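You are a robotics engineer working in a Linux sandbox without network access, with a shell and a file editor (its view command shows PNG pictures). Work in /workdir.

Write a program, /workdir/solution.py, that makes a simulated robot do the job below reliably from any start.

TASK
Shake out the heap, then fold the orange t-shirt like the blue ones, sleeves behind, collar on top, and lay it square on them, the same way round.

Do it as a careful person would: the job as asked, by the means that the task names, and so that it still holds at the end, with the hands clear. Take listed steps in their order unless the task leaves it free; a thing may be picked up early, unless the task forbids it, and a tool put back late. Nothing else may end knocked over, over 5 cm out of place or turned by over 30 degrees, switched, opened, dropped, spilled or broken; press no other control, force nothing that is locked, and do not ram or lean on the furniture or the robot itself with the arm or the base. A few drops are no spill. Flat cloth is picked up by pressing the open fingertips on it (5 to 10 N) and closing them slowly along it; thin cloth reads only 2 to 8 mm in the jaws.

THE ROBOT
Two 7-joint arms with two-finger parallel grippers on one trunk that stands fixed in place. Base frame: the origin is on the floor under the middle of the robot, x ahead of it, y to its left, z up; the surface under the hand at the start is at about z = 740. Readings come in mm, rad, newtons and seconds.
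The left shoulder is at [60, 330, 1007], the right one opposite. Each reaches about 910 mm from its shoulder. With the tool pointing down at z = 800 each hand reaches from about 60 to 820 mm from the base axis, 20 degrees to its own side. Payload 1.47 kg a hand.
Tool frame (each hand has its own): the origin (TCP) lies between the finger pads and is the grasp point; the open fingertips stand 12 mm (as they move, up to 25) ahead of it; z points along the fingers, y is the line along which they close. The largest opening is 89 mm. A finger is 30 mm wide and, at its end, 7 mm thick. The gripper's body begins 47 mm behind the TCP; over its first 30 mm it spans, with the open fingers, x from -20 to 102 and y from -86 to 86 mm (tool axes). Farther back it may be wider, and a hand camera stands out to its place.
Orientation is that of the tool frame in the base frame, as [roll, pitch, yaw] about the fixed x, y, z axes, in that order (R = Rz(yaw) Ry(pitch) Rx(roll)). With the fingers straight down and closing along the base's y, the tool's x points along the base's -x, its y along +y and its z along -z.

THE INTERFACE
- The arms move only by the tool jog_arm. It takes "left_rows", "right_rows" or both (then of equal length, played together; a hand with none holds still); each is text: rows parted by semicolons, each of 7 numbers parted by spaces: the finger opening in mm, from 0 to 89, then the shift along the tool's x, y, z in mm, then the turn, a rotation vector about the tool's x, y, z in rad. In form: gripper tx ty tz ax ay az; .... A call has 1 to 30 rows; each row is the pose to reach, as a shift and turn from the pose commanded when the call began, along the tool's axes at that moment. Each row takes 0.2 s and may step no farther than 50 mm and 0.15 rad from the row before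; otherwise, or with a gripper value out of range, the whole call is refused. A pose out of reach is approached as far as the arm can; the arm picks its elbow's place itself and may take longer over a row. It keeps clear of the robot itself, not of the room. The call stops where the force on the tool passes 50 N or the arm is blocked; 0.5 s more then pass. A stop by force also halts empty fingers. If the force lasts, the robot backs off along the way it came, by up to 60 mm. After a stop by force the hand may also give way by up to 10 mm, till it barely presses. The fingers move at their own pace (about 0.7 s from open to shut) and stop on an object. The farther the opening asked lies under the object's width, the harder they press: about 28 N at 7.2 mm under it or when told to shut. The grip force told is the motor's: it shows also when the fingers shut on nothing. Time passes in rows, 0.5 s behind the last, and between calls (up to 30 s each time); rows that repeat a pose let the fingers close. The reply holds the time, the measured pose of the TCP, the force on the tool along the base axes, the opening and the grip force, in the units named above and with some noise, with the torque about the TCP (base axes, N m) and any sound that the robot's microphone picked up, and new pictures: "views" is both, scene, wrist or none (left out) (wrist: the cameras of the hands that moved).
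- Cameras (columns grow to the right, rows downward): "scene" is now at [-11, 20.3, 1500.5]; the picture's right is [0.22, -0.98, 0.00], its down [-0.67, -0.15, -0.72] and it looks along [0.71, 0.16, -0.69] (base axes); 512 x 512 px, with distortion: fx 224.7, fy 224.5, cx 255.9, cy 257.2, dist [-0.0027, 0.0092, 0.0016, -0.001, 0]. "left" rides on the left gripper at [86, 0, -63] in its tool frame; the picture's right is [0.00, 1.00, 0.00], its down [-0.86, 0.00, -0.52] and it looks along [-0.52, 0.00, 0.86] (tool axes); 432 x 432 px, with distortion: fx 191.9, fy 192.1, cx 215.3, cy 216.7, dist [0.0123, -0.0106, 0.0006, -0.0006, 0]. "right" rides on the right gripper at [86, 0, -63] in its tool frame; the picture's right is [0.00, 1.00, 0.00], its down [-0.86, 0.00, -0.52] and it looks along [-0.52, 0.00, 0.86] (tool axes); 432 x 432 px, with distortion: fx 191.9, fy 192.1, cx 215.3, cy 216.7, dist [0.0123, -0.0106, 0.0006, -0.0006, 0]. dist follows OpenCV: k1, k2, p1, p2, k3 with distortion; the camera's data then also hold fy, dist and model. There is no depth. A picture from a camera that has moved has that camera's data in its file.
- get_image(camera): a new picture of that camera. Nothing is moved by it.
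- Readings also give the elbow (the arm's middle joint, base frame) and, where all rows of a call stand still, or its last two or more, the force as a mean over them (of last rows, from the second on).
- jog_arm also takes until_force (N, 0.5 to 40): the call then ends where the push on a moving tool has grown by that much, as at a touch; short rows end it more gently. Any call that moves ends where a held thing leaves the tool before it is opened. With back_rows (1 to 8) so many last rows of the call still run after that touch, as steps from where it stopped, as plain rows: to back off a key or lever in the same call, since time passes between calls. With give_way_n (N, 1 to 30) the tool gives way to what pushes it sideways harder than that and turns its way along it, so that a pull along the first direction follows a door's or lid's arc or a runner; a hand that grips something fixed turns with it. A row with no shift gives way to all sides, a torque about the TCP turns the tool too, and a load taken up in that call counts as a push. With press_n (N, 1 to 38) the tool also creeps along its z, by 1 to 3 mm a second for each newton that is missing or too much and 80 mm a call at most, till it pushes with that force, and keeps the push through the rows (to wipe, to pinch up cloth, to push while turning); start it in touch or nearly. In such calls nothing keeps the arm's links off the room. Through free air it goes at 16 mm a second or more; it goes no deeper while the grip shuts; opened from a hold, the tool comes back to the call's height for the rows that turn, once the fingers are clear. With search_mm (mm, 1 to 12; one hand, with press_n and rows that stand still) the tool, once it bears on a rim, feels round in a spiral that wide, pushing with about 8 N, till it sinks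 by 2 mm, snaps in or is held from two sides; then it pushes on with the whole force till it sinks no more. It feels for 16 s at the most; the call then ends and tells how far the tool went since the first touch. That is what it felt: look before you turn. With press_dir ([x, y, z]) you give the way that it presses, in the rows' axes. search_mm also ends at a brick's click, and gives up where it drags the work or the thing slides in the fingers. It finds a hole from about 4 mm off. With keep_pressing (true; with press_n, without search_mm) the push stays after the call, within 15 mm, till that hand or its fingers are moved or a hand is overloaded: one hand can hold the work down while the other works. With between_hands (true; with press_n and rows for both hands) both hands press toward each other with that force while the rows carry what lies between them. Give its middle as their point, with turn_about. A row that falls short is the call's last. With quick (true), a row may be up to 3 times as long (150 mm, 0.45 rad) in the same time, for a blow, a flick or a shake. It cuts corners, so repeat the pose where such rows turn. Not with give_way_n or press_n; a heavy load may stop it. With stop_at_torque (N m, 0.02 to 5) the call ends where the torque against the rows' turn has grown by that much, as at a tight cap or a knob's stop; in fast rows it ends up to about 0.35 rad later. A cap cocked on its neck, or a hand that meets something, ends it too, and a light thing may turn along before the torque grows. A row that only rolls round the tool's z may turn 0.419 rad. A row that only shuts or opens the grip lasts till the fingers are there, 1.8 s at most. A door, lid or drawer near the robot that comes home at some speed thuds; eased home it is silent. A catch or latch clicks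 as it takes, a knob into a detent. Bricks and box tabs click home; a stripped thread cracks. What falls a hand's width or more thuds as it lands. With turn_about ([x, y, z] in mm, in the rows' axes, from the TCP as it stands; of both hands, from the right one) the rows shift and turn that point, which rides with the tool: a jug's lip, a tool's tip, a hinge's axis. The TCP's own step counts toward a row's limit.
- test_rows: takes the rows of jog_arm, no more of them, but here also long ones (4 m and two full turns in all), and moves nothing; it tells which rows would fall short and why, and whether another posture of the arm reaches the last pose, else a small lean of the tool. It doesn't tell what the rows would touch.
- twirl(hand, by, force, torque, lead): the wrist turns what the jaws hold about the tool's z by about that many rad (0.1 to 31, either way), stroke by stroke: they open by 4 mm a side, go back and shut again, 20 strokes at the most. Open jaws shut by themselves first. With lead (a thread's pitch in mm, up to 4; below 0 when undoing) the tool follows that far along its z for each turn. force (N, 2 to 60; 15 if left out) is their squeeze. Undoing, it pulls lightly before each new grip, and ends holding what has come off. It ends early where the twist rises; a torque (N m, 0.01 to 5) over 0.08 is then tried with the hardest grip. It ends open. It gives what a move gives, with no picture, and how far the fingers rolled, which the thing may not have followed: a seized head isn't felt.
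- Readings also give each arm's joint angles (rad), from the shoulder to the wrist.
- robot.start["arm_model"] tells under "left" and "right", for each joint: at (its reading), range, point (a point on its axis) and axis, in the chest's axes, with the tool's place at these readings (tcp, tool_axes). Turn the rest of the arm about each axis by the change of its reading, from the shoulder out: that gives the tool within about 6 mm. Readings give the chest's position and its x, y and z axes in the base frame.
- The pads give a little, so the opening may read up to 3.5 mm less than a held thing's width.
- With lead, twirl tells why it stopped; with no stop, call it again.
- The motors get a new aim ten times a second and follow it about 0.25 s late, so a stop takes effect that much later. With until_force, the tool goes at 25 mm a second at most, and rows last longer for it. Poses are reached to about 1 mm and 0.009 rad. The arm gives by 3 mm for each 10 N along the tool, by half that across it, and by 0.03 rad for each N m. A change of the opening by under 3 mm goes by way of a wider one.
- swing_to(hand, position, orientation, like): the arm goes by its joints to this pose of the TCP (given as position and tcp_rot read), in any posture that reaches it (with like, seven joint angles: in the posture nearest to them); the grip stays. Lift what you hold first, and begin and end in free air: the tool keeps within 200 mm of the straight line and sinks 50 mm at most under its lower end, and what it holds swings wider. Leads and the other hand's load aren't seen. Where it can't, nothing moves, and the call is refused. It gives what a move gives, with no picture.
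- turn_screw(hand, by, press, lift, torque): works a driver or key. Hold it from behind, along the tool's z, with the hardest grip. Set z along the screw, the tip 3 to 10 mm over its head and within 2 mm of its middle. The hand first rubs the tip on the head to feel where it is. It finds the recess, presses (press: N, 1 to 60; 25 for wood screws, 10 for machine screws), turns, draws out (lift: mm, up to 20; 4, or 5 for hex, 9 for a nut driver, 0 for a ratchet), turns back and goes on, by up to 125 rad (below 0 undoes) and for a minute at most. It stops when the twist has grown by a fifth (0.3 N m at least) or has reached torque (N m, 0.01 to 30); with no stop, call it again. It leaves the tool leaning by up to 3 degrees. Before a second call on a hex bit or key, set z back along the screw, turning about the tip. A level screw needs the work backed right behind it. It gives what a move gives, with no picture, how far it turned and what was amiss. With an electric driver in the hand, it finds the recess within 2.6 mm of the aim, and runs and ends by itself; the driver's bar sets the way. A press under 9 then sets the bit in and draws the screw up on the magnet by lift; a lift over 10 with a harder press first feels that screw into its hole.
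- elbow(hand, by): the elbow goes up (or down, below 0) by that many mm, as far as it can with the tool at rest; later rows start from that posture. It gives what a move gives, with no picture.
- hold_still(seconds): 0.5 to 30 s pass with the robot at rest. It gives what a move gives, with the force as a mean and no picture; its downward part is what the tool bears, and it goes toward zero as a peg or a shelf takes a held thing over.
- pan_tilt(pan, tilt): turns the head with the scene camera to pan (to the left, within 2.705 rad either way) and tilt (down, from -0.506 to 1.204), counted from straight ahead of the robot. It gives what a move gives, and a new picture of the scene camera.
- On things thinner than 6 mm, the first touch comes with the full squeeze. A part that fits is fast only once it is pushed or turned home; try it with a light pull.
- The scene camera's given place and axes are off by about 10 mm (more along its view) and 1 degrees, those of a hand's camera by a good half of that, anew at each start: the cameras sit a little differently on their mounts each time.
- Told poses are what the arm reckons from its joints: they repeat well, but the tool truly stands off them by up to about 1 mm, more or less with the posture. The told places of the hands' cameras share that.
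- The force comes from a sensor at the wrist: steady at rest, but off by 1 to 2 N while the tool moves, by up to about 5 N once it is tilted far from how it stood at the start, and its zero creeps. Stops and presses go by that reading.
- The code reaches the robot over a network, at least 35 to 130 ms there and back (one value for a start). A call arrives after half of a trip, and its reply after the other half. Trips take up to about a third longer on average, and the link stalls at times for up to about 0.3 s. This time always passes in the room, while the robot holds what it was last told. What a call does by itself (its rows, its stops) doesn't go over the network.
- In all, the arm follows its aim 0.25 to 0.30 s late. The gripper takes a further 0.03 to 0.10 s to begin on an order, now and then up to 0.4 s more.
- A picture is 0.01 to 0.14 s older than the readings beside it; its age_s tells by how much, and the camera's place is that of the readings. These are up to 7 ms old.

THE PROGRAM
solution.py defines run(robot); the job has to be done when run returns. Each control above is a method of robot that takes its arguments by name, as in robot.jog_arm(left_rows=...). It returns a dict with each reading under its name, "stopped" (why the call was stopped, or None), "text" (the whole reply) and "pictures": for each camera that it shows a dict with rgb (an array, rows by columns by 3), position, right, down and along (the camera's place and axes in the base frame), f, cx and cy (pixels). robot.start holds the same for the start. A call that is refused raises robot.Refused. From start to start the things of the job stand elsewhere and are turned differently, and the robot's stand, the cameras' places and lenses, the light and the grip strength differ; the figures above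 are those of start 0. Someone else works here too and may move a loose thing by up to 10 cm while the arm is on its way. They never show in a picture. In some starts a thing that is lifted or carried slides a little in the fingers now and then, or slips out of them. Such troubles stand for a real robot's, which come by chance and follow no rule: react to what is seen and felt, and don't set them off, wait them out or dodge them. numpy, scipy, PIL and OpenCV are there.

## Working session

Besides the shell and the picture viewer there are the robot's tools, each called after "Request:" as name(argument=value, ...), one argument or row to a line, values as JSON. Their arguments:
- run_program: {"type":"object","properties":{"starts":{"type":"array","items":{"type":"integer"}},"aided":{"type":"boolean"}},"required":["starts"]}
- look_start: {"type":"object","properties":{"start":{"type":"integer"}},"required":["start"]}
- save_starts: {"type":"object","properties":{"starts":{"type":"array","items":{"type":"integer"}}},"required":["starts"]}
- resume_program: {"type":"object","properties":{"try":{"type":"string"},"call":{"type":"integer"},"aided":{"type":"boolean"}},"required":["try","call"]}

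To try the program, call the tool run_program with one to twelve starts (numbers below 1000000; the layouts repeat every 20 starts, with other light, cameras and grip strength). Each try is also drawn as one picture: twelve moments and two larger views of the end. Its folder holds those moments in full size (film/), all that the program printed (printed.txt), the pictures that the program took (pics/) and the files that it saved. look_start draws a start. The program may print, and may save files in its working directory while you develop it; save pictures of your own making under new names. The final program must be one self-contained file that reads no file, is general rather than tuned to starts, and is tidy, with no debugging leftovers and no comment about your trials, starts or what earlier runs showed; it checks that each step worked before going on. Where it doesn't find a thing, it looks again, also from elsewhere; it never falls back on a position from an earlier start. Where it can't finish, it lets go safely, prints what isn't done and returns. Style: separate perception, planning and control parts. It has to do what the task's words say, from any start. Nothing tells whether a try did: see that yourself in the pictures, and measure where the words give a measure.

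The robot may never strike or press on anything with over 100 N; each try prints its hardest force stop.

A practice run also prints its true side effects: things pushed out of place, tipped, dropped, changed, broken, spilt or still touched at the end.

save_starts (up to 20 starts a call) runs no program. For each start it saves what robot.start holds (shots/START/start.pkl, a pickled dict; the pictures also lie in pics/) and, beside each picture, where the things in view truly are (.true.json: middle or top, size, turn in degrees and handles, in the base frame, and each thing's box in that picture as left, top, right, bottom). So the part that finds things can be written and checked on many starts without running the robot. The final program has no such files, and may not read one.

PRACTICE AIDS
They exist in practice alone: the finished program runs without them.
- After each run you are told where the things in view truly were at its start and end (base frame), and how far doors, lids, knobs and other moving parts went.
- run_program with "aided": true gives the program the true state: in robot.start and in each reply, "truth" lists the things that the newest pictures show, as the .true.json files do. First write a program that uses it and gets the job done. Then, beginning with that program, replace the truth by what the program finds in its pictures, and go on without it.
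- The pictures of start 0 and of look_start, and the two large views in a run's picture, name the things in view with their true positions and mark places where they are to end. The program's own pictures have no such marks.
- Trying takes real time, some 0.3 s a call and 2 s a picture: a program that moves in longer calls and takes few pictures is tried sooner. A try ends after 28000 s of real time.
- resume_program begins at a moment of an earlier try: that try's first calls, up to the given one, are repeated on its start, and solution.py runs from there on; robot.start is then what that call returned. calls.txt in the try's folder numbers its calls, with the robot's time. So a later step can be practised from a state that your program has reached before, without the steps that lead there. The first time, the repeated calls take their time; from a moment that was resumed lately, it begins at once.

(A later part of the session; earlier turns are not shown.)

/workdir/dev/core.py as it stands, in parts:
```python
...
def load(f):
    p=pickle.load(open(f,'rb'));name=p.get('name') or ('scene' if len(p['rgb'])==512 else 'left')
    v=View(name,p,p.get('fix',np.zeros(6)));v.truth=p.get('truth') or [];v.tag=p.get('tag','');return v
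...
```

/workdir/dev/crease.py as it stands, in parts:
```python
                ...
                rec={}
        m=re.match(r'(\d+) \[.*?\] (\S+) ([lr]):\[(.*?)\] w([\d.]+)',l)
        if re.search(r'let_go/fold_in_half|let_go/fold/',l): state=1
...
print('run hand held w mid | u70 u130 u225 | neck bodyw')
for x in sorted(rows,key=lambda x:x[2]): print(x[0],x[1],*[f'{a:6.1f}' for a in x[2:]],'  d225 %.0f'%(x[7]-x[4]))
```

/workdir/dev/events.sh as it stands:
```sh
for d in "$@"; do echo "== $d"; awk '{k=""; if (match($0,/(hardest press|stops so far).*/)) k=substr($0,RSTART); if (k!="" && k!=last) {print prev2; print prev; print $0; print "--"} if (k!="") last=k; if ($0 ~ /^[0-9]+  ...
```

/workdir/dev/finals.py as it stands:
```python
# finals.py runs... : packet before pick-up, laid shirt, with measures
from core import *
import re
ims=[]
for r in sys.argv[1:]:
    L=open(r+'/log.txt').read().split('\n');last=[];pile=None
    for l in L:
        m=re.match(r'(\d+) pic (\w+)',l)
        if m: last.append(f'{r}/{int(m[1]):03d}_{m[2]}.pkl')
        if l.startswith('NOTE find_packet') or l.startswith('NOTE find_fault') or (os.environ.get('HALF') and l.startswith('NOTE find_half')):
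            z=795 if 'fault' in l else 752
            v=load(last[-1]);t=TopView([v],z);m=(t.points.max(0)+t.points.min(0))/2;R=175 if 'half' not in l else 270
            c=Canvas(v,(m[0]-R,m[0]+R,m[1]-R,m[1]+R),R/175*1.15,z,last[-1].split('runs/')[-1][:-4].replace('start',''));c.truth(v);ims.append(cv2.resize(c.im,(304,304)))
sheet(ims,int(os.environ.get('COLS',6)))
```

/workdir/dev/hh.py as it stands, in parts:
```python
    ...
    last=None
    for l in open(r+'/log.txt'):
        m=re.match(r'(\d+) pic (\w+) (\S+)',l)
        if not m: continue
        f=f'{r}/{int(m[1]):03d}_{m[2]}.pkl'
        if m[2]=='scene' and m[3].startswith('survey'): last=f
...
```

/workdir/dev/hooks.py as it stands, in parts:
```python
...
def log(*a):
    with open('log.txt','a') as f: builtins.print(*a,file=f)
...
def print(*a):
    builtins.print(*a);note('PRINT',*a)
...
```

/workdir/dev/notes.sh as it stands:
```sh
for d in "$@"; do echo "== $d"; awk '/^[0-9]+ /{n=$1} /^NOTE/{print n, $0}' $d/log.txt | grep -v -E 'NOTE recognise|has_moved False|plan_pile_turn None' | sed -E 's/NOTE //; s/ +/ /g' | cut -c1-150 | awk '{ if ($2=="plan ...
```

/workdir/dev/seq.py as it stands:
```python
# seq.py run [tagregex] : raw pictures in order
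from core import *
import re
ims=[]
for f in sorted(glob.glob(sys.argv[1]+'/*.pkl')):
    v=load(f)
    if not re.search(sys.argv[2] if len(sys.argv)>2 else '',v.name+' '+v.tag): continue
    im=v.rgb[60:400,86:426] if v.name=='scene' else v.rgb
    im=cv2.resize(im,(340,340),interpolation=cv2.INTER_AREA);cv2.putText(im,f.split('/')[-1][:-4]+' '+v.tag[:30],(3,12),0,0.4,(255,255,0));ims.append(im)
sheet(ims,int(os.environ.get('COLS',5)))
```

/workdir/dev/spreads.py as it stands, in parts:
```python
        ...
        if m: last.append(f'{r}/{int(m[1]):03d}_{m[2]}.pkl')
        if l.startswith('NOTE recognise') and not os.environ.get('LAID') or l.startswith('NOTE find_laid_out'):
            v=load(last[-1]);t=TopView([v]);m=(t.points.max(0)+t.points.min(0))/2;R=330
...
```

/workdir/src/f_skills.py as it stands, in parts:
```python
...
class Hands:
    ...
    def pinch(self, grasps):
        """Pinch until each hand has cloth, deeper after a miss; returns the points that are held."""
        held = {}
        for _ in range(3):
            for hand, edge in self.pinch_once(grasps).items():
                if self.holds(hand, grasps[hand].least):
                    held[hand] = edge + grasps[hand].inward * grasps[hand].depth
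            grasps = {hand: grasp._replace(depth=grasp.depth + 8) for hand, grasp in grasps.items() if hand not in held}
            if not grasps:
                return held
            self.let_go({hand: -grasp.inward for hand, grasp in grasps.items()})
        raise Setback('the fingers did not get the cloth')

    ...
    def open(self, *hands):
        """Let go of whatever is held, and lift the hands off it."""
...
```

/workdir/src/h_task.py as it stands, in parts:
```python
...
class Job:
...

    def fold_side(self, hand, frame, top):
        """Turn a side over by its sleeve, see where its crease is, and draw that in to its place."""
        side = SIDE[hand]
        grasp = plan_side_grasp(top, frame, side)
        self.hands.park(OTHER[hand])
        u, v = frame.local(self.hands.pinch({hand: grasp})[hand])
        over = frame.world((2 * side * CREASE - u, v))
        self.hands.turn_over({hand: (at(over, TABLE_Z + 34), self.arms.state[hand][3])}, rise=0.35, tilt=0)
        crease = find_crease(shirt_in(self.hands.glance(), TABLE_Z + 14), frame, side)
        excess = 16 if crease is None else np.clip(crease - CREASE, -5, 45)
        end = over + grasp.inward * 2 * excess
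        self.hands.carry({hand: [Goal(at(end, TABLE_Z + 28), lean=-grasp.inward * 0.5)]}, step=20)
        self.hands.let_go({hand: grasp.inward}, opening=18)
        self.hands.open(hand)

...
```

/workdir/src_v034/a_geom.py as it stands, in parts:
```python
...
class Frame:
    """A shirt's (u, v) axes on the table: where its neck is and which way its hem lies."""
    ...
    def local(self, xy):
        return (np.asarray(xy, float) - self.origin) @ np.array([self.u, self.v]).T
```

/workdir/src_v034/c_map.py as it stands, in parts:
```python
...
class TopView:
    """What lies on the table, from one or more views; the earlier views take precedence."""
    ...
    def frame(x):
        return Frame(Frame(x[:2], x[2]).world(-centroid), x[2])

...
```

```bash
cd /workdir; sh dev/notes.sh runs/036_* | cut -c1-200 | grep -v -E 'plan_pile_turn' | awk '/find_crease/{printf "crease %s; ",$3;next} /find_pile/ && $0~/ 7[67][0-9]\.[0-9]? ?\]/{next} {print}'
```

```text
== runs/036_start172
|20:None 489 |57:None 579 |99:cuffs 537 |115:hem 362 368 146 find_laid_out [373. 105.] -0.011 fit 0.946 drop 33.788 print False
153 find_half_folded [373.2 111. ] -0.039 255.46
crease 107.402; crease None; 186 find_packet [373.3 119.7] -0.049 233.908 255.072 0.921
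209 find_pile [ 468. -340.] 0.092 [228.9 241.1 807.4] [ 1.3 -23.3] bulge 6.1 fill 0.914
209 find_fault None edges [-6.9 0.1] [4.8 6. ] 0.013
== runs/036_start173
|20:None 29 PRINT Setback: the cloth slipped out of the fingers.
|35:None 583 |80:cuffs 560 |96:hem 362 364 127 find_laid_out [390.5 77.5] 0.05 fit 0.933 drop 29.065 print False
135 find_half_folded [384.4 79.7] 0.034 251.256
crease 107.173; crease 108.86; 178 find_packet [382.5 74.1] -0.006 251.926 256.918 0.876
178 PRINT Setback: the folds are askew.
|184:None 459 |221:None 238 PRINT Setback: the cloth is not where it was.
239 PRINT Not done: the orange t-shirt does not lie neatly folded on the pile.
== runs/036_start174
|20:None 582 |57:cuffs 542 |73:hem 365 87 find_laid_out [410.3 127.4] -0.064 fit 0.949 drop 20.578 print False
94 find_half_folded [405.9 100.7] -0.008 246.126
crease 113.953; crease 118.97; 136 find_packet [403.4 98.8] -0.018 248.951 253.828 0.919
160 find_pile [ 609.6 -365.7] 0.42 [238.7 261.6 804.7] [ -0.8 -18.8] bulge 15.95 fill 0.847
160 find_fault is not of the size of the blue ones edges [-7.8 -5.5] [11.8 25.3] 0.032
160 PRINT Setback: the shirt is not of the size of the blue ones.
|177:None 578 |214:cuffs 491 |231:hem 362 371 270 find_laid_out [412.3 121. ] -0.049 fit 0.932 drop 9.089 print False
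277 find_half_folded [405.4 116.5] -0.028 249.429
crease 115.794; crease None; 308 find_packet [394. 117.9] -0.028 240.645 260.843 0.922
333 find_pile [ 601.1 -365.3] 0.387 [219.7 242.1 816.4] [ -0.5 -22.5] bulge 4.588 fill 0.904
333 find_fault None edges [2.9 0.1] [8.9 5.4] 0.001
347 find_pile [ 606.2 -401.4] 0.032 [216.8 241.9 818.9] [ -0.3 -20.7] bulge 5.252 fill 0.908
== runs/036_start175
|21:None 569 |58:None 584 |100:cuffs 547 |117:hem 352 367 150 find_laid_out [404.7 86.5] 0.031 fit 0.908 drop 16.71 print False
158 find_half_folded [396.7 85.2] 0.017 248.203
crease 109.335; crease 129.669; 200 find_packet [394.8 84.5] -0.003 238.508 250.228 0.941
223 find_pile [ 591.8 -366.2] -2.763 [246.8 242.9 807.6] [-0.3 0.7] bulge 8.446 fill 0.909
223 find_fault is not of the size of the blue ones edges [-13.9 0.8] [22.9 12.8] 3.141
223 PRINT Setback: the shirt is not of the size of the blue ones.
224 PRINT Not done: the orange t-shirt does not lie neatly folded on the pile.
235 find_pile [ 594.9 -430. ] 2.927 [241.5 240.4 809.2] [-2.3 0.1] bulge 8.444 fill 0.921
236 PRINT Setback: the hand could not get beside the pile.
237 PRINT Not done: the pile may not be turned back to how it stood.
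== runs/036_start176
|21:None 585 |60:cuffs 556 |76:hem 361 90 find_laid_out [412.7 76.6] 0.055 fit 0.961 drop 23.175 print False
96 find_half_folded [402.4 77. ] 0.043 247.955
crease 115.803; crease 114.471; 138 find_packet [402. 85.6] 0.003 258.005 252.695 0.922
138 PRINT Setback: the folds are askew.
|144:None 152 PRINT Setback: the cloth slipped out of the fingers.
|158:None 168 PRINT Setback: the cloth slipped out of the fingers.
|174:None 554 |211:None 507 |250:None 549 |287:hem 432 470 |305:None 553 |344:hem 355 363 find_laid_out [457.2 116.5] -0.043 fit 0.647 drop 89.629 print False
352 371 PRINT Setback: the shirt does not shake out.
372 PRINT Not done: the orange t-shirt does not lie neatly folded on the pile.
== runs/036_start177
|20:None 557 |57:cuffs 542 |75:hem 356 89 find_laid_out [413.1 80.2] 0.079 fit 0.951 drop 17.685 print False
96 find_half_folded [400. 85.6] 0.054 248.06
crease 119.105; crease 116.737; 138 find_packet [402.1 86.3] 0.044 264.125 247.826 0.927
138 PRINT Setback: the folds are askew.
|144:None 579 |181:hem 427 438 |204:None 552 |242:cuffs 457 |258:hem 356 287 PRINT Setback: the hand could not get over the cloth.
288 PRINT Not done: the orange t-shirt does not lie neatly folded on the pile.
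== runs/036_start178
|20:None 582 |57:cuffs 510 |73:hem 360 353 107 find_laid_out [390.5 83.5] 0.063 fit 0.939 drop 34.539 print False
114 find_half_folded [382.7 75.9] 0.059 254.768
crease 107.629; crease None; 157 find_packet [379.6 77.8] 0.069 220.712 258.295 0.943
182 find_pile [ 512.7 -301.6] -0.193 [205.5 245.1 806.7] [-10.1 -25.7] bulge 7.143 fill 0.917
182 find_fault None edges [ 3.3 -0.8] [2.5 9.7] 0.06
== runs/036_start179
|21:None 527 |58:None 555 |95:hem 419 421 |113:None 556 |158:hem 360 350 195 find_laid_out [387.3 108. ] -0.018 fit 0.952 drop 28.683 print False
203 find_half_folded [387.6 103.6] 0.006 244.275
crease 109.633; crease 108.204; 245 find_packet [381.8 101.8] -0.014 231.97 254.52 0.936
268 find_pile [ 496.7 -335.7] -0.103 [209.7 244.7 812.1] [ 2.7 -27.4] bulge 9.921 fill 0.869
268 find_fault None edges [ 0.6 -8.6] [-3.4 1.9] 0.021
282 find_pile [ 484.2 -370. ] -0.467 [210.4 246. 812. ] [ 4.1 -28. ] bulge 9.389 fill 0.863
== runs/036_start180
|22:None 559 |59:None 579 |97:cuffs 564 |115:hem 368 130 find_laid_out [411.4 90.7] 0.022 fit 0.924 drop 17.011 print False
136 find_half_folded [396.3 87.8] 0.005 259.462
crease 117.708; crease 118.171; 180 find_packet [395.9 89.2] 0.015 258.016 261.425 0.919
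180 PRINT Setback: the folds are askew.
|186:None 583 |223:cuffs 539 |240:hem 370 254 find_laid_out [416.4 97.3] 0.006 fit 0.923 drop 12.335 print False
260 find_half_folded [408. 91.] -0.0 246.0
crease 117.629; crease 112.371; 291 find_packet [407. 90.] -0.0 270.0 246.0 0.928
291 PRINT Setback: the folds are askew.
292 PRINT Not done: the orange t-shirt does not lie neatly folded on the pile.
== runs/036_start181
|20:None 486 |62:None 437 |101:None 543 |139:hem 357 153 find_laid_out [399.9 105.5] 0.006 fit 0.957 drop 25.422 print False
159 find_half_folded [397.3 97.5] 0.017 247.986
crease 116.968; crease None; 190 find_packet [396.9 120.3] -0.003 258.29 251.529 0.921
190 PRINT Setback: the folds are askew.
191 PRINT Not done: the orange t-shirt does not lie neatly folded on the pile.
== runs/036_start182
|21:None 535 |58:None 580 |95:cuffs 491 |111:hem 366 125 find_laid_out [389.5 97. ] 0.007 fit 0.949 drop 31.707 print False
131 find_half_folded [386.6 98.4] 0.011 250.53
crease 114.742; crease 114.529; 174 find_packet [386.4 97.5] 0.011 254.129 249.457 0.927
174 PRINT Setback: the folds are askew.
|180:None 510 |218:cuffs 465 |242:hem 430 253 PRINT Setback: the cloth slipped out of the fingers.
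257 PRINT Not done: the orange t-shirt does not lie neatly folded on the pile.
== runs/036_start183
|20:None 580 |57:cuffs 548 |75:hem 363 89 find_laid_out [393.4 73.5] 0.059 fit 0.935 drop 29.22 print False
98 find_half_folded [386.2 73. ] 0.035 256.327
crease 116.689; crease 114.535; 129 find_packet [385.8 77. ] 0.025 254.442 257.822 0.915
129 PRINT Setback: the folds are askew.
|135:None 552 |175:None 551 |215:cuffs 472 |231:hem 358 354 265 find_laid_out [398.1 93.2] 0.015 fit 0.955 drop 19.636 print False
272 find_half_folded [390.4 78.6] 0.033 255.406
crease 118.313; crease None; 304 find_packet [390. 78.6] 0.033 247.357 256.897 0.922
330 find_pile [ 607.9 -340.8] 0.487 [230.9 236.1 812.2] [ -3.9 -14.6] bulge 6.082 fill 0.904
330 find_fault None edges [-4.2 2.8] [12.1 1.7] 0.015
```

```bash
cd /workdir/dev && python3 finals.py ../runs/036_*
```

```text
(no output)
```

View /workdir/pics/a.png

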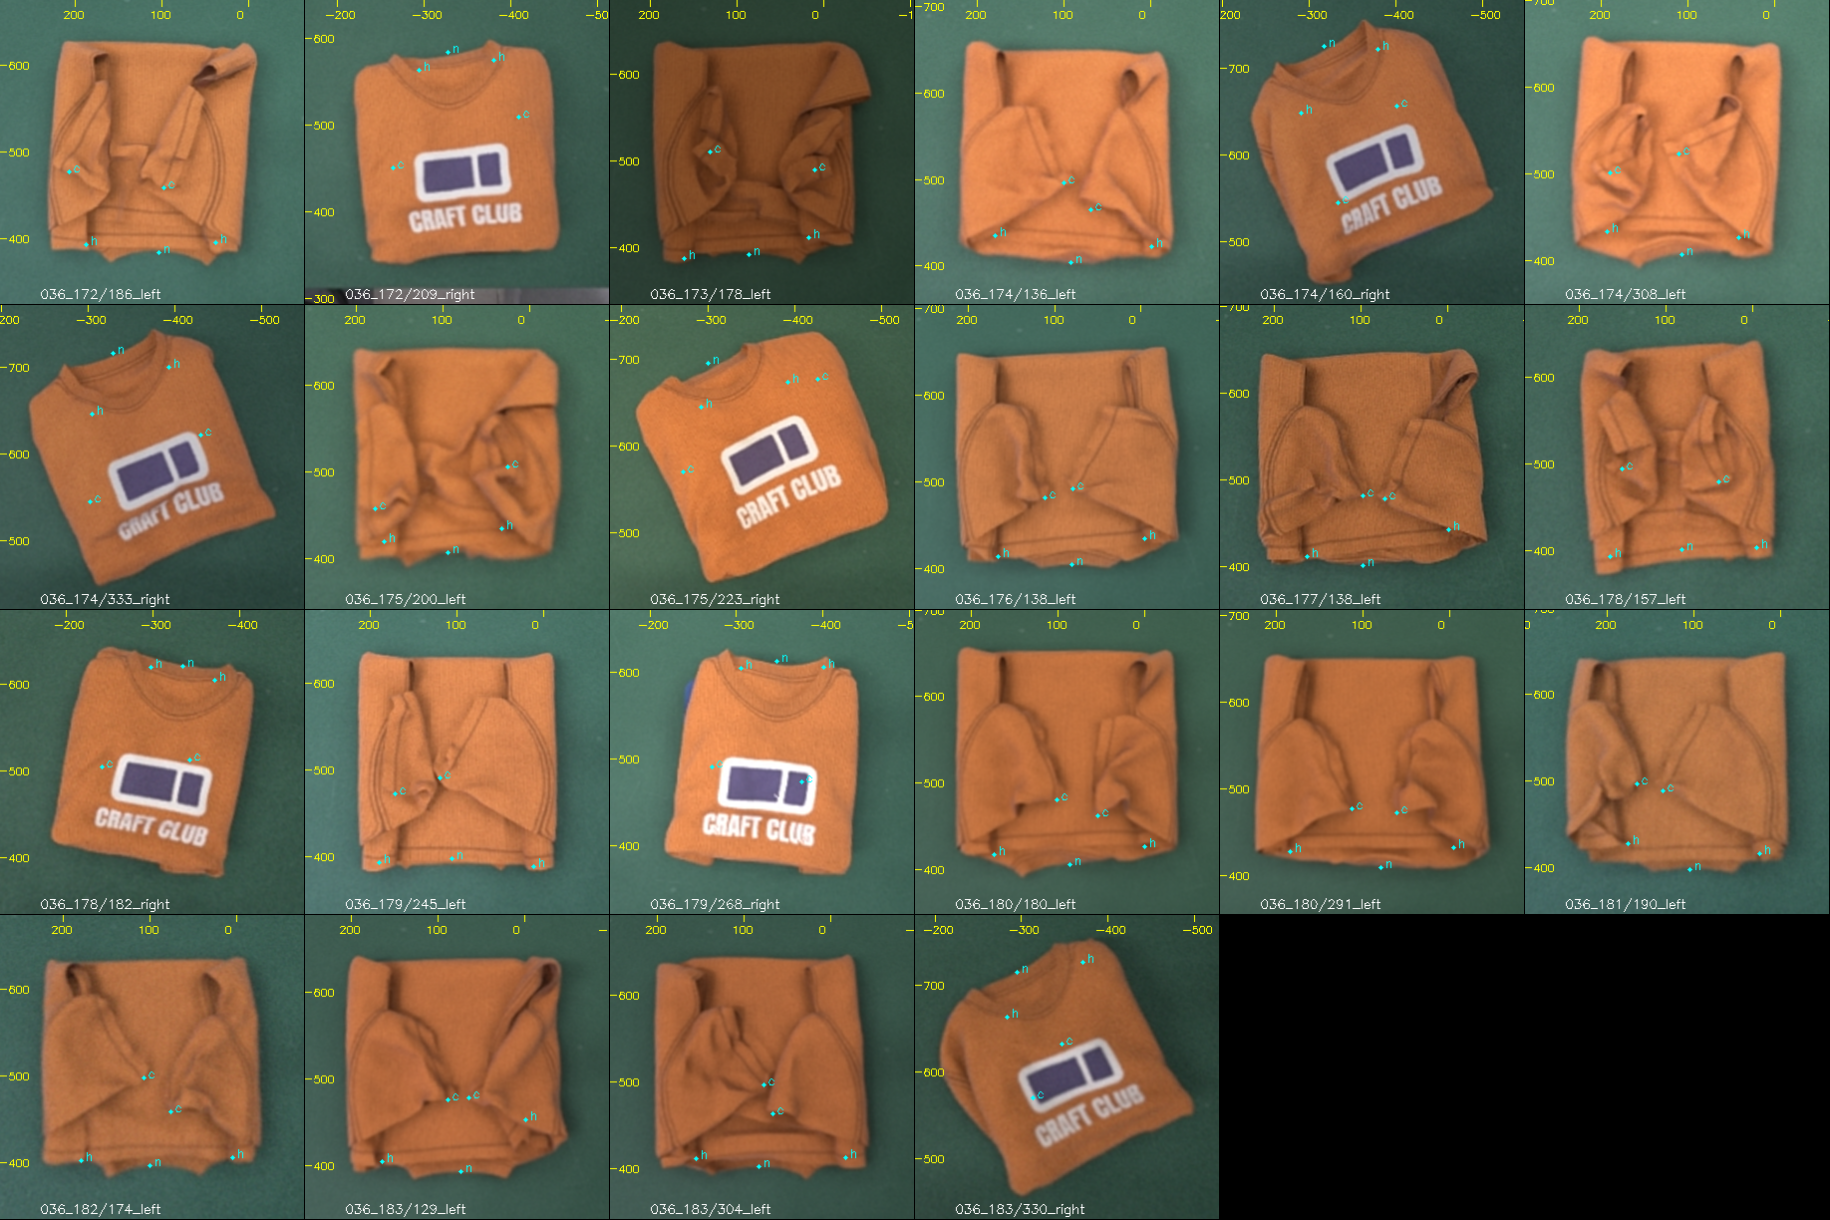

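```bash
cd /workdir/dev && cat > crease2.py <<'E'
from core import *
import re
rows=[]
for r in sys.argv[1:]:
    L=open(r+'/log.txt').read().split('\n');frame=None;cur=None
    for i,l in enumerate(L):
        if l.startswith('NOTE find_half_folded'):
            n=[float(x) for x in re.findall(r'-?[\d.]+',l[21:])];frame=Frame(n[:2],n[2]);rec={}
        if l.startswith('NOTE find_crease'): rec[cur]['c']=float(l.split()[-1].replace('None','nan'))
        m=re.match(r'(\d+) pic (\w+) (\S+)',l)
        if m and m[3].startswith('look/look_at_folds/stack') and len(rec)==2:
            f=f'{r}/{int(m[1]):03d}_{m[2]}.pkl';t=TopView([load(f)],752);u,vv=frame.local(t.points).T
            for h,s in (('l',1),('r',-1)):
                e=[(s*u[abs(vv-k)<6]).max() for k in (70,130,225)];d=rec[h]
                rows.append((f[8:-9].replace('start',''),h,d['held'],d['w'],d['c'],(d['held']+d['end'])/2,*e))
            rec={}
        m=re.match(r'(\d+) \[.*?\] (\S+) ([lr]):\[(.*?)\] w([\d.]+)',l)
        if m and 'fold_side' in m[2]:
            cur=m[3];p=frame.local(np.array(eval(m[4]))[:2])*[1 if m[3]=='l' else -1,1]
            if m[2].startswith('pinch_once'): rec[cur]=dict(held=p[0],w=float(m[5]))
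            if re.match('(reach/)?fold_side',m[2]): rec[cur]['end']=p[0]
print('run hand held w crease mid | u70 u130 u225')
for x in sorted(rows,key=lambda x:x[2]): print(x[0],x[1],*[f'{a:6.1f}' for a in x[2:]],'  d100 %.0f d225 %.0f'%((x[6]+x[7])/2-x[5],x[8]-x[5]))
E
python3 crease2.py ../runs/036*; python3 seq.py ../runs/036_start180 'scene fold_side|fold_side|look_at_folds'
```

```text
run hand held w crease mid | u70 u130 u225
036_174/136 r  171.7    5.6  119.0  108.2  124.2  119.7  119.0   d100 14 d225 11
036_175/200 r  176.3    2.0  129.7   98.8  120.5  121.5  121.0   d100 22 d225 22
036_175/200 l  176.7    5.3  109.3  118.3  113.7  110.7  113.1   d100 -6 d225 -5
036_183/129 r  182.4    4.3  114.5  113.3  119.4  119.8  121.1   d100 6 d225 8
036_173/178 r  183.9    4.9  108.9  119.9  116.3  116.4  133.2   d100 -4 d225 13
036_182/174 r  186.7    4.8  114.5  114.2  127.1  123.9  116.8   d100 11 d225 3
036_179/245 l  187.7    5.2  109.6  118.7  110.0  109.7  107.1   d100 -9 d225 -12
036_180/291 l  188.0    2.9  117.6  112.0  133.0  131.0  123.0   d100 20 d225 11
036_180/180 r  189.4    2.0  118.2  111.9  124.2  124.5  122.9   d100 12 d225 11
036_181/190 l  189.5    5.6  117.0  112.5  147.4  148.4  138.8   d100 35 d225 26
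036_172/186 l  189.9    4.4  107.4  119.3  124.0  122.3  117.9   d100 4 d225 -1
036_183/304 r  193.7    4.3    nan  100.1  123.0  121.0  114.2   d100 22 d225 14
036_180/291 r  194.0    2.9  112.4  117.5  133.0  127.0  121.0   d100 12 d225 4
036_178/157 l  194.1    4.4  107.6  119.2  112.2  112.9  109.3   d100 -7 d225 -10
036_174/308 l  196.0    4.0  115.8  111.9  117.7  119.3  113.7   d100 7 d225 2
036_180/180 l  196.6    4.9  117.7  110.6  129.9  129.6  127.1   d100 19 d225 16
036_174/308 r  201.3    2.3    nan   96.7  114.7  117.0  116.4   d100 19 d225 20
036_178/157 r  201.5    4.4    nan  100.2  104.5  103.8  101.6   d100 4 d225 1
036_173/178 l  204.2    5.7  107.2  118.8  112.1  114.0  108.9   d100 -6 d225 -10
036_183/129 l  206.8    3.2  116.7  111.8  128.8  128.5  123.4   d100 17 d225 12
036_177/138 l  209.1    2.8  119.1  110.6  131.1  125.8  120.7   d100 18 d225 10
036_176/138 l  210.9    3.2  115.8  113.4  130.3  131.6  125.7   d100 18 d225 12
036_177/138 r  216.5    2.1  116.7  111.2  127.8  128.9  131.6   d100 17 d225 20
036_172/186 r  217.5    1.5    nan  100.9  102.2  104.2  110.2   d100 2 d225 9
036_174/136 l  230.3    2.0  114.0  115.3  119.9  120.4  115.1   d100 5 d225 -0
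036_176/138 r  237.5    2.1  114.5  115.3  118.3  124.9  117.0   d100 6 d225 2
036_182/174 l  239.3    2.4  114.7  114.3  124.9  124.2  121.2   d100 10 d225 7
036_183/304 l  240.5    2.0  118.3  110.0  123.3  121.3  116.2   d100 12 d225 6
036_181/190 r  243.6    2.0    nan  100.5  106.8  105.8  105.4   d100 6 d225 5
036_179/245 r  247.3    2.0  108.2  118.3  118.1  118.4  117.0   d100 -0 d225 -1
```

View /workdir/pics/a.png

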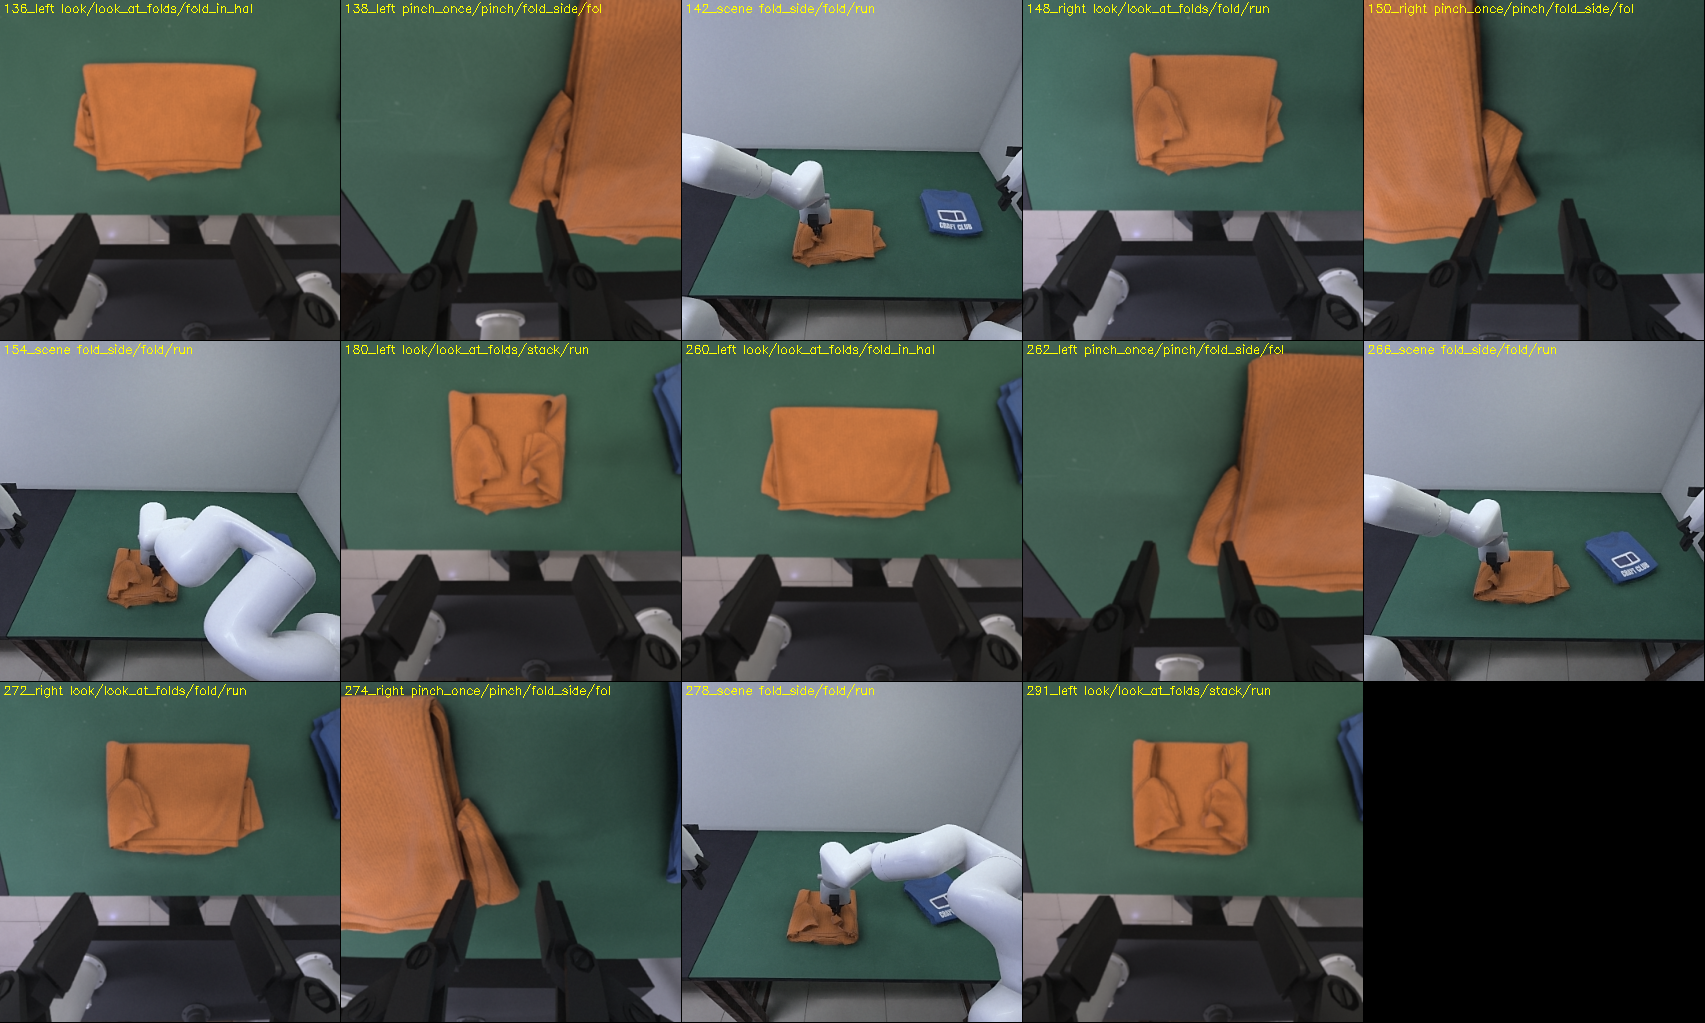

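```bash
cd /workdir && for a in 173:24,29 173:233,238 176:148,152 176:163,168 177:283,287 182:246,253; do r=${a%%:*}; n=${a##*:}; echo "-- $r"; awk -v a=${n%,*} -v b=${n#*,} '/^[0-9]+ /{k=$1} k>=a&&k<=b' runs/036_start$r/log.txt | grep -v ' pic ' | sed -E 's/\[[0-9]+s sim//; s/ +/ /g' | cut -c1-330; done; grep -h '  off' runs/036*/log.txt | wc -l
```

```text
-- 173
24 18.7] pinch_once/pinch/hang_heap l:[593, 2, 746] w42.9 F[0.1, -0.1, 0.6] j[ 0.4 0.8 0.2 1.5 -0.2 0.9 1.6]
25 20.9] pinch_once/pinch/hang_heap l:[578, 12, 744] w3.5 F[1.3, -1.4, 6.5] j[ 0.4 0.7 0.2 1.6 -0.2 0.8 1.6]
26 24.1] reach/shake_and_trail/hang_heap l:[498, 2, 1365] w3.5 F[0.3, 0.4, -0.6] j[ 0.3 0.1 0.4 0.9 -0. 1.5 0.7]
27 26.3] reach/shake_and_trail/hang_heap l:[491, 3, 1374] w0.0 F[2.5, 0.3, -2.2] j[ 0.3 0.1 0.4 0.9 -0.1 1.5 0.7] stopped in row 8 (left hand): the held thing left the tool; the commanded pose is now the measured one
28 27.9] reach/shake_and_trail/hang_heap l:[497, 1, 1375] w0.0 F[0.0, 0.7, 0.0] j[ 0.4 0.1 0.4 0.9 -0.1 1.5 0.7]
 off left [ 3.4 -0.9 -5. ] [-4. 5.1 3.8]
29 29.0] reach/shake_and_trail/hang_heap l:[496, 1, 1375] w0.0 F[-0.1, 0.6, 0.0] j[ 0.4 0.1 0.4 0.9 -0.1 1.5 0.7] r:[399, -401, 1051] w40.0 F[-0.2, 0.1, 0.3] j[ 0.5 -0.5 -0.5 2.1 -0.2 1.5 0. ]
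 off left [ 3.5 -1. -5.2] [-4. 5.1 3.8]
NOTE PRINT Setback: the cloth slipped out of the fingers.
-- 173
233 368.6] park/hang_heap/spread r:[399, -399, 1051] w39.7 F[-0.3, 0.4, 0.9] j[-0.3 -0.5 0. 2.2 0. 1.4 -0.2]
235 370.1] pinch_trailing_end/hang_heap/spread l:[517, 132, 928] w59.7 F[0.2, -0.3, 0.2] j[ 0. -0.1 0.4 2.2 -0.1 0.8 0.5]
237 372.0] reach/pinch_once/pinch l:[530, 150, 800] w42.4 F[-0.1, 0.2, 0.5] j[ 0. 0.3 0.4 2.1 -0.2 0.8 0.3]
NOTE PRINT Setback: the cloth is not where it was.
-- 176
148 216.6] pinch_once/pinch/hang_heap l:[649, -23, 747] w43.7 F[-0.4, 0.6, 6.4] j[ 0.4 1. 0.2 1.1 -0.2 1.1 1.5]
149 218.7] pinch_once/pinch/hang_heap l:[635, -11, 748] w2.1 F[2.0, -1.2, 6.6] j[ 0.4 0.9 0.2 1.3 -0.2 1. 1.5]
150 221.1] reach/shake_and_trail/hang_heap l:[497, 0, 1365] w1.6 F[1.6, -0.7, -1.8] j[ 0.4 0.1 0.3 0.9 -0.1 1.5 0.7]
151 223.3] reach/shake_and_trail/hang_heap l:[490, 3, 1373] w0.0 F[2.4, -1.0, -3.4] j[ 0.4 0.1 0.3 0.9 -0.1 1.5 0.7] stopped in row 8 (left hand): the held thing left the tool; the commanded pose is now the measured one
152 224.9] reach/shake_and_trail/hang_heap l:[497, 0, 1373] w0.0 F[0.1, 0.5, -0.3] j[ 0.4 0.1 0.3 0.9 -0.1 1.5 0.7]
NOTE PRINT Setback: the cloth slipped out of the fingers.
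-- 176
163 240.0] pinch_once/pinch/hang_heap l:[716, 24, 745] w3.7 F[0.4, 1.7, 6.0] j[ 0.4 1.1 0.1 0.9 -0.1 1.1 0.1]
164 243.3] reach/shake_and_trail/hang_heap l:[495, 1, 1363] w3.7 F[0.1, 0.6, -1.1] j[ 0.5 0. 0.2 1. -0. 1.5 0.6]
 off left [ 5.3 -1.1 7.3] [-4.5 3.8 4.3]
165 244.4] reach/shake_and_trail/hang_heap l:[495, 1, 1363] w3.7 F[0.4, 0.3, -1.2] j[ 0.5 0. 0.2 1. -0. 1.5 0.6] r:[397, -398, 1050] w40.5 F[-0.1, 0.1, -0.2] j[ 0.3 -0.5 -0.4 2.2 -0.2 1.4 -0. ]
 off left [ 5.3 -1.1 7. ] [-6.5 3.8 4.3]
166 246.0] reach/shake_and_trail/hang_heap l:[499, 1, 1372] w3.7 F[0.9, 0.0, -1.0] j[ 0.5 0.1 0.2 0.9 -0. 1.5 0.7]
167 248.1] reach/shake_and_trail/hang_heap l:[493, 4, 1374] w0.0 F[1.5, -1.5, -0.6] j[ 0.5 0.1 0.2 0.8 -0. 1.6 0.7] stopped in row 8 (left hand): the held thing left the tool; the commanded pose is now the measured one
168 248.9] reach/shake_and_trail/hang_heap l:[501, 0, 1366] w0.0 F[0.4, 0.5, -0.3] j[ 0.5 0.1 0.2 0.9 -0. 1.5 0.7]
NOTE PRINT Setback: the cloth slipped out of the fingers.
-- 177
283 458.9] let_go/pinch/hang_by_hem l:[699, 119, 744] w3.9 F[-1.4, 1.2, 7.2] j[ 0.3 0.9 -0. 1.2 0. 1. 0.3] r:[400, 185, 769] w22.1 F[0.2, 0.6, 0.2] j[ 0.5 0.8 0.6 1.5 -0.5 1. 1.3]
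 off right [ 1.1 6.5 15.7] [-3.6 0. -0.7]
284 459.8] reach/pinch_once/pinch r:[400, 185, 770] w46.7 F[0.0, 0.5, 0.4] j[ 0.5 0.8 0.6 1.5 -0.5 1. 1.3] right hand out of reach, approached as far as the arm can: row 1 (row 1: the arm would meet the other arm; short by 38.0 mm and 0.0 rad)
 off right [ -3.1 -24. 29.3] [-3.6 0. -0.7]
285 460.8] reach/pinch_once/pinch l:[699, 119, 744] w3.9 F[-1.2, 1.5, 7.2] j[ 0.3 0.9 -0. 1.2 0. 1. 0.3] r:[400, 185, 770] w46.7 F[0.2, 0.5, 0.3] j[ 0.5 0.8 0.6 1.5 -0.5 1. 1.3]
 off right [ -3.2 -24. 29.4] [-3.6 0. -0.7]
286 461.6] reach/pinch_once/pinch r:[400, 185, 770] w46.7 F[0.3, 0.5, 0.2] j[ 0.5 0.8 0.6 1.5 -0.5 1. 1.3] right hand out of reach, approached as far as the arm can: row 1 (row 1: the arm would meet the other arm; short by 38.0 mm and 0.0 rad)
 off right [ -3.2 -24. 29.4] [-3.6 0. -0.7]
287 462.6] reach/pinch_once/pinch l:[699, 119, 744] w3.9 F[-1.2, 1.4, 7.2] j[ 0.3 0.9 -0. 1.2 0. 1. 0.3] r:[400, 185, 770] w46.7 F[0.3, 0.6, 0.3] j[ 0.5 0.8 0.6 1.5 -0.5 1. 1.3]
 off right [ -3.2 -24. 29.4] [-3.6 0. -0.7]
NOTE PRINT Setback: the hand could not get over the cloth.
-- 182
247 410.0] pinch_once/pinch/hang_by_hem l:[452, 254, 743] w39.6 F[-0.2, 0.5, 0.4] j[ 0.1 0.2 0.1 2.5 -0. 0.5 -1.3] r:[472, 17, 744] w39.6 F[0.1, -0.6, 0.6] j[ 0.3 0.6 0.4 1.9 -0.3 0.7 2.4]
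248 412.2] pinch_once/pinch/hang_by_hem l:[474, 254, 742] w2.8 F[-1.5, -0.3, 6.6] j[ 0.1 0.2 0.1 2.4 -0. 0.5 -1.3] r:[492, 20, 743] w2.4 F[-2.3, -0.9, 7.4] j[ 0.3 0.6 0.4 1.9 -0.3 0.7 2.4]
249 415.8] reach/go/hang_by_hem l:[497, 212, 1258] w2.8 F[-0.3, 0.2, 0.3] j[ 0.2 0.2 0.1 0.9 -0. 2. -1.3] r:[500, -14, 1256] w2.4 F[-0.3, -0.8, -0.4] j[ 0.3 0.2 0.4 0.9 -0.1 1.7 2.2]
250 421.4] tighten/hang_by_hem/spread l:[497, 314, 1259] w2.8 F[0.2, -0.2, -0.1] j[ 0. 0.1 0. 0.9 -0. 2. -1.5] r:[500, -116, 1258] w2.4 F[-0.3, 0.2, -0.7] j[ 0.2 0.2 0.3 0.9 -0.1 1.9 2.1]
251 422.4] reach/go/tighten l:[497, 291, 1259] w2.8 F[0.0, 0.2, 0.3] j[ 0.1 0.1 0. 0.9 -0. 2. -1.5] r:[500, -94, 1258] w2.4 F[-0.2, -0.4, -0.6] j[ 0.2 0.2 0.3 0.9 -0.1 1.9 2.1]
NOTE tighten 430.034
252 425.7] tighten/shake_and_lay/spread l:[497, 348, 1259] w2.0 F[0.0, 0.5, 0.1] j[-0. 0.1 -0. 0.9 -0. 2. -1.6] r:[500, -149, 1257] w2.4 F[-0.4, -0.4, -0.8] j[ 0.2 0.2 0.3 0.9 -0.1 2. 2. ] stopped in row 12 (left hand): the force on the tool changed by as much as was asked; the commanded pose now lies on the row's line, as far 
253 426.6] reach/go/tighten l:[500, 341, 1261] w0.0 F[0.0, 0.4, 0.9] j[-0. 0.2 -0. 0.9 0. 2.1 -1.6] r:[500, -140, 1261] w2.4 F[-0.1, -0.1, -1.0] j[ 0.2 0.2 0.3 0.9 -0.1 2. 2. ]
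NOTE PRINT Setback: the cloth slipped out of the fingers.
86
```

```bash
cd /workdir/dev && sed -i "s/if l.startswith('NOTE recognise') and not os.environ.get('LAID') or l.startswith('NOTE find_laid_out'):/if l.startswith('NOTE recognise') and not os.environ.get('LAID') and (not os.environ.get('NONE') or 'None' in L[i+1]) or l.startswith('NOTE find_laid_out') and not os.environ.get('NONE'):/" spreads.py && NONE=1 python3 spreads.py ../runs/036*
```

```text
(no output)
```

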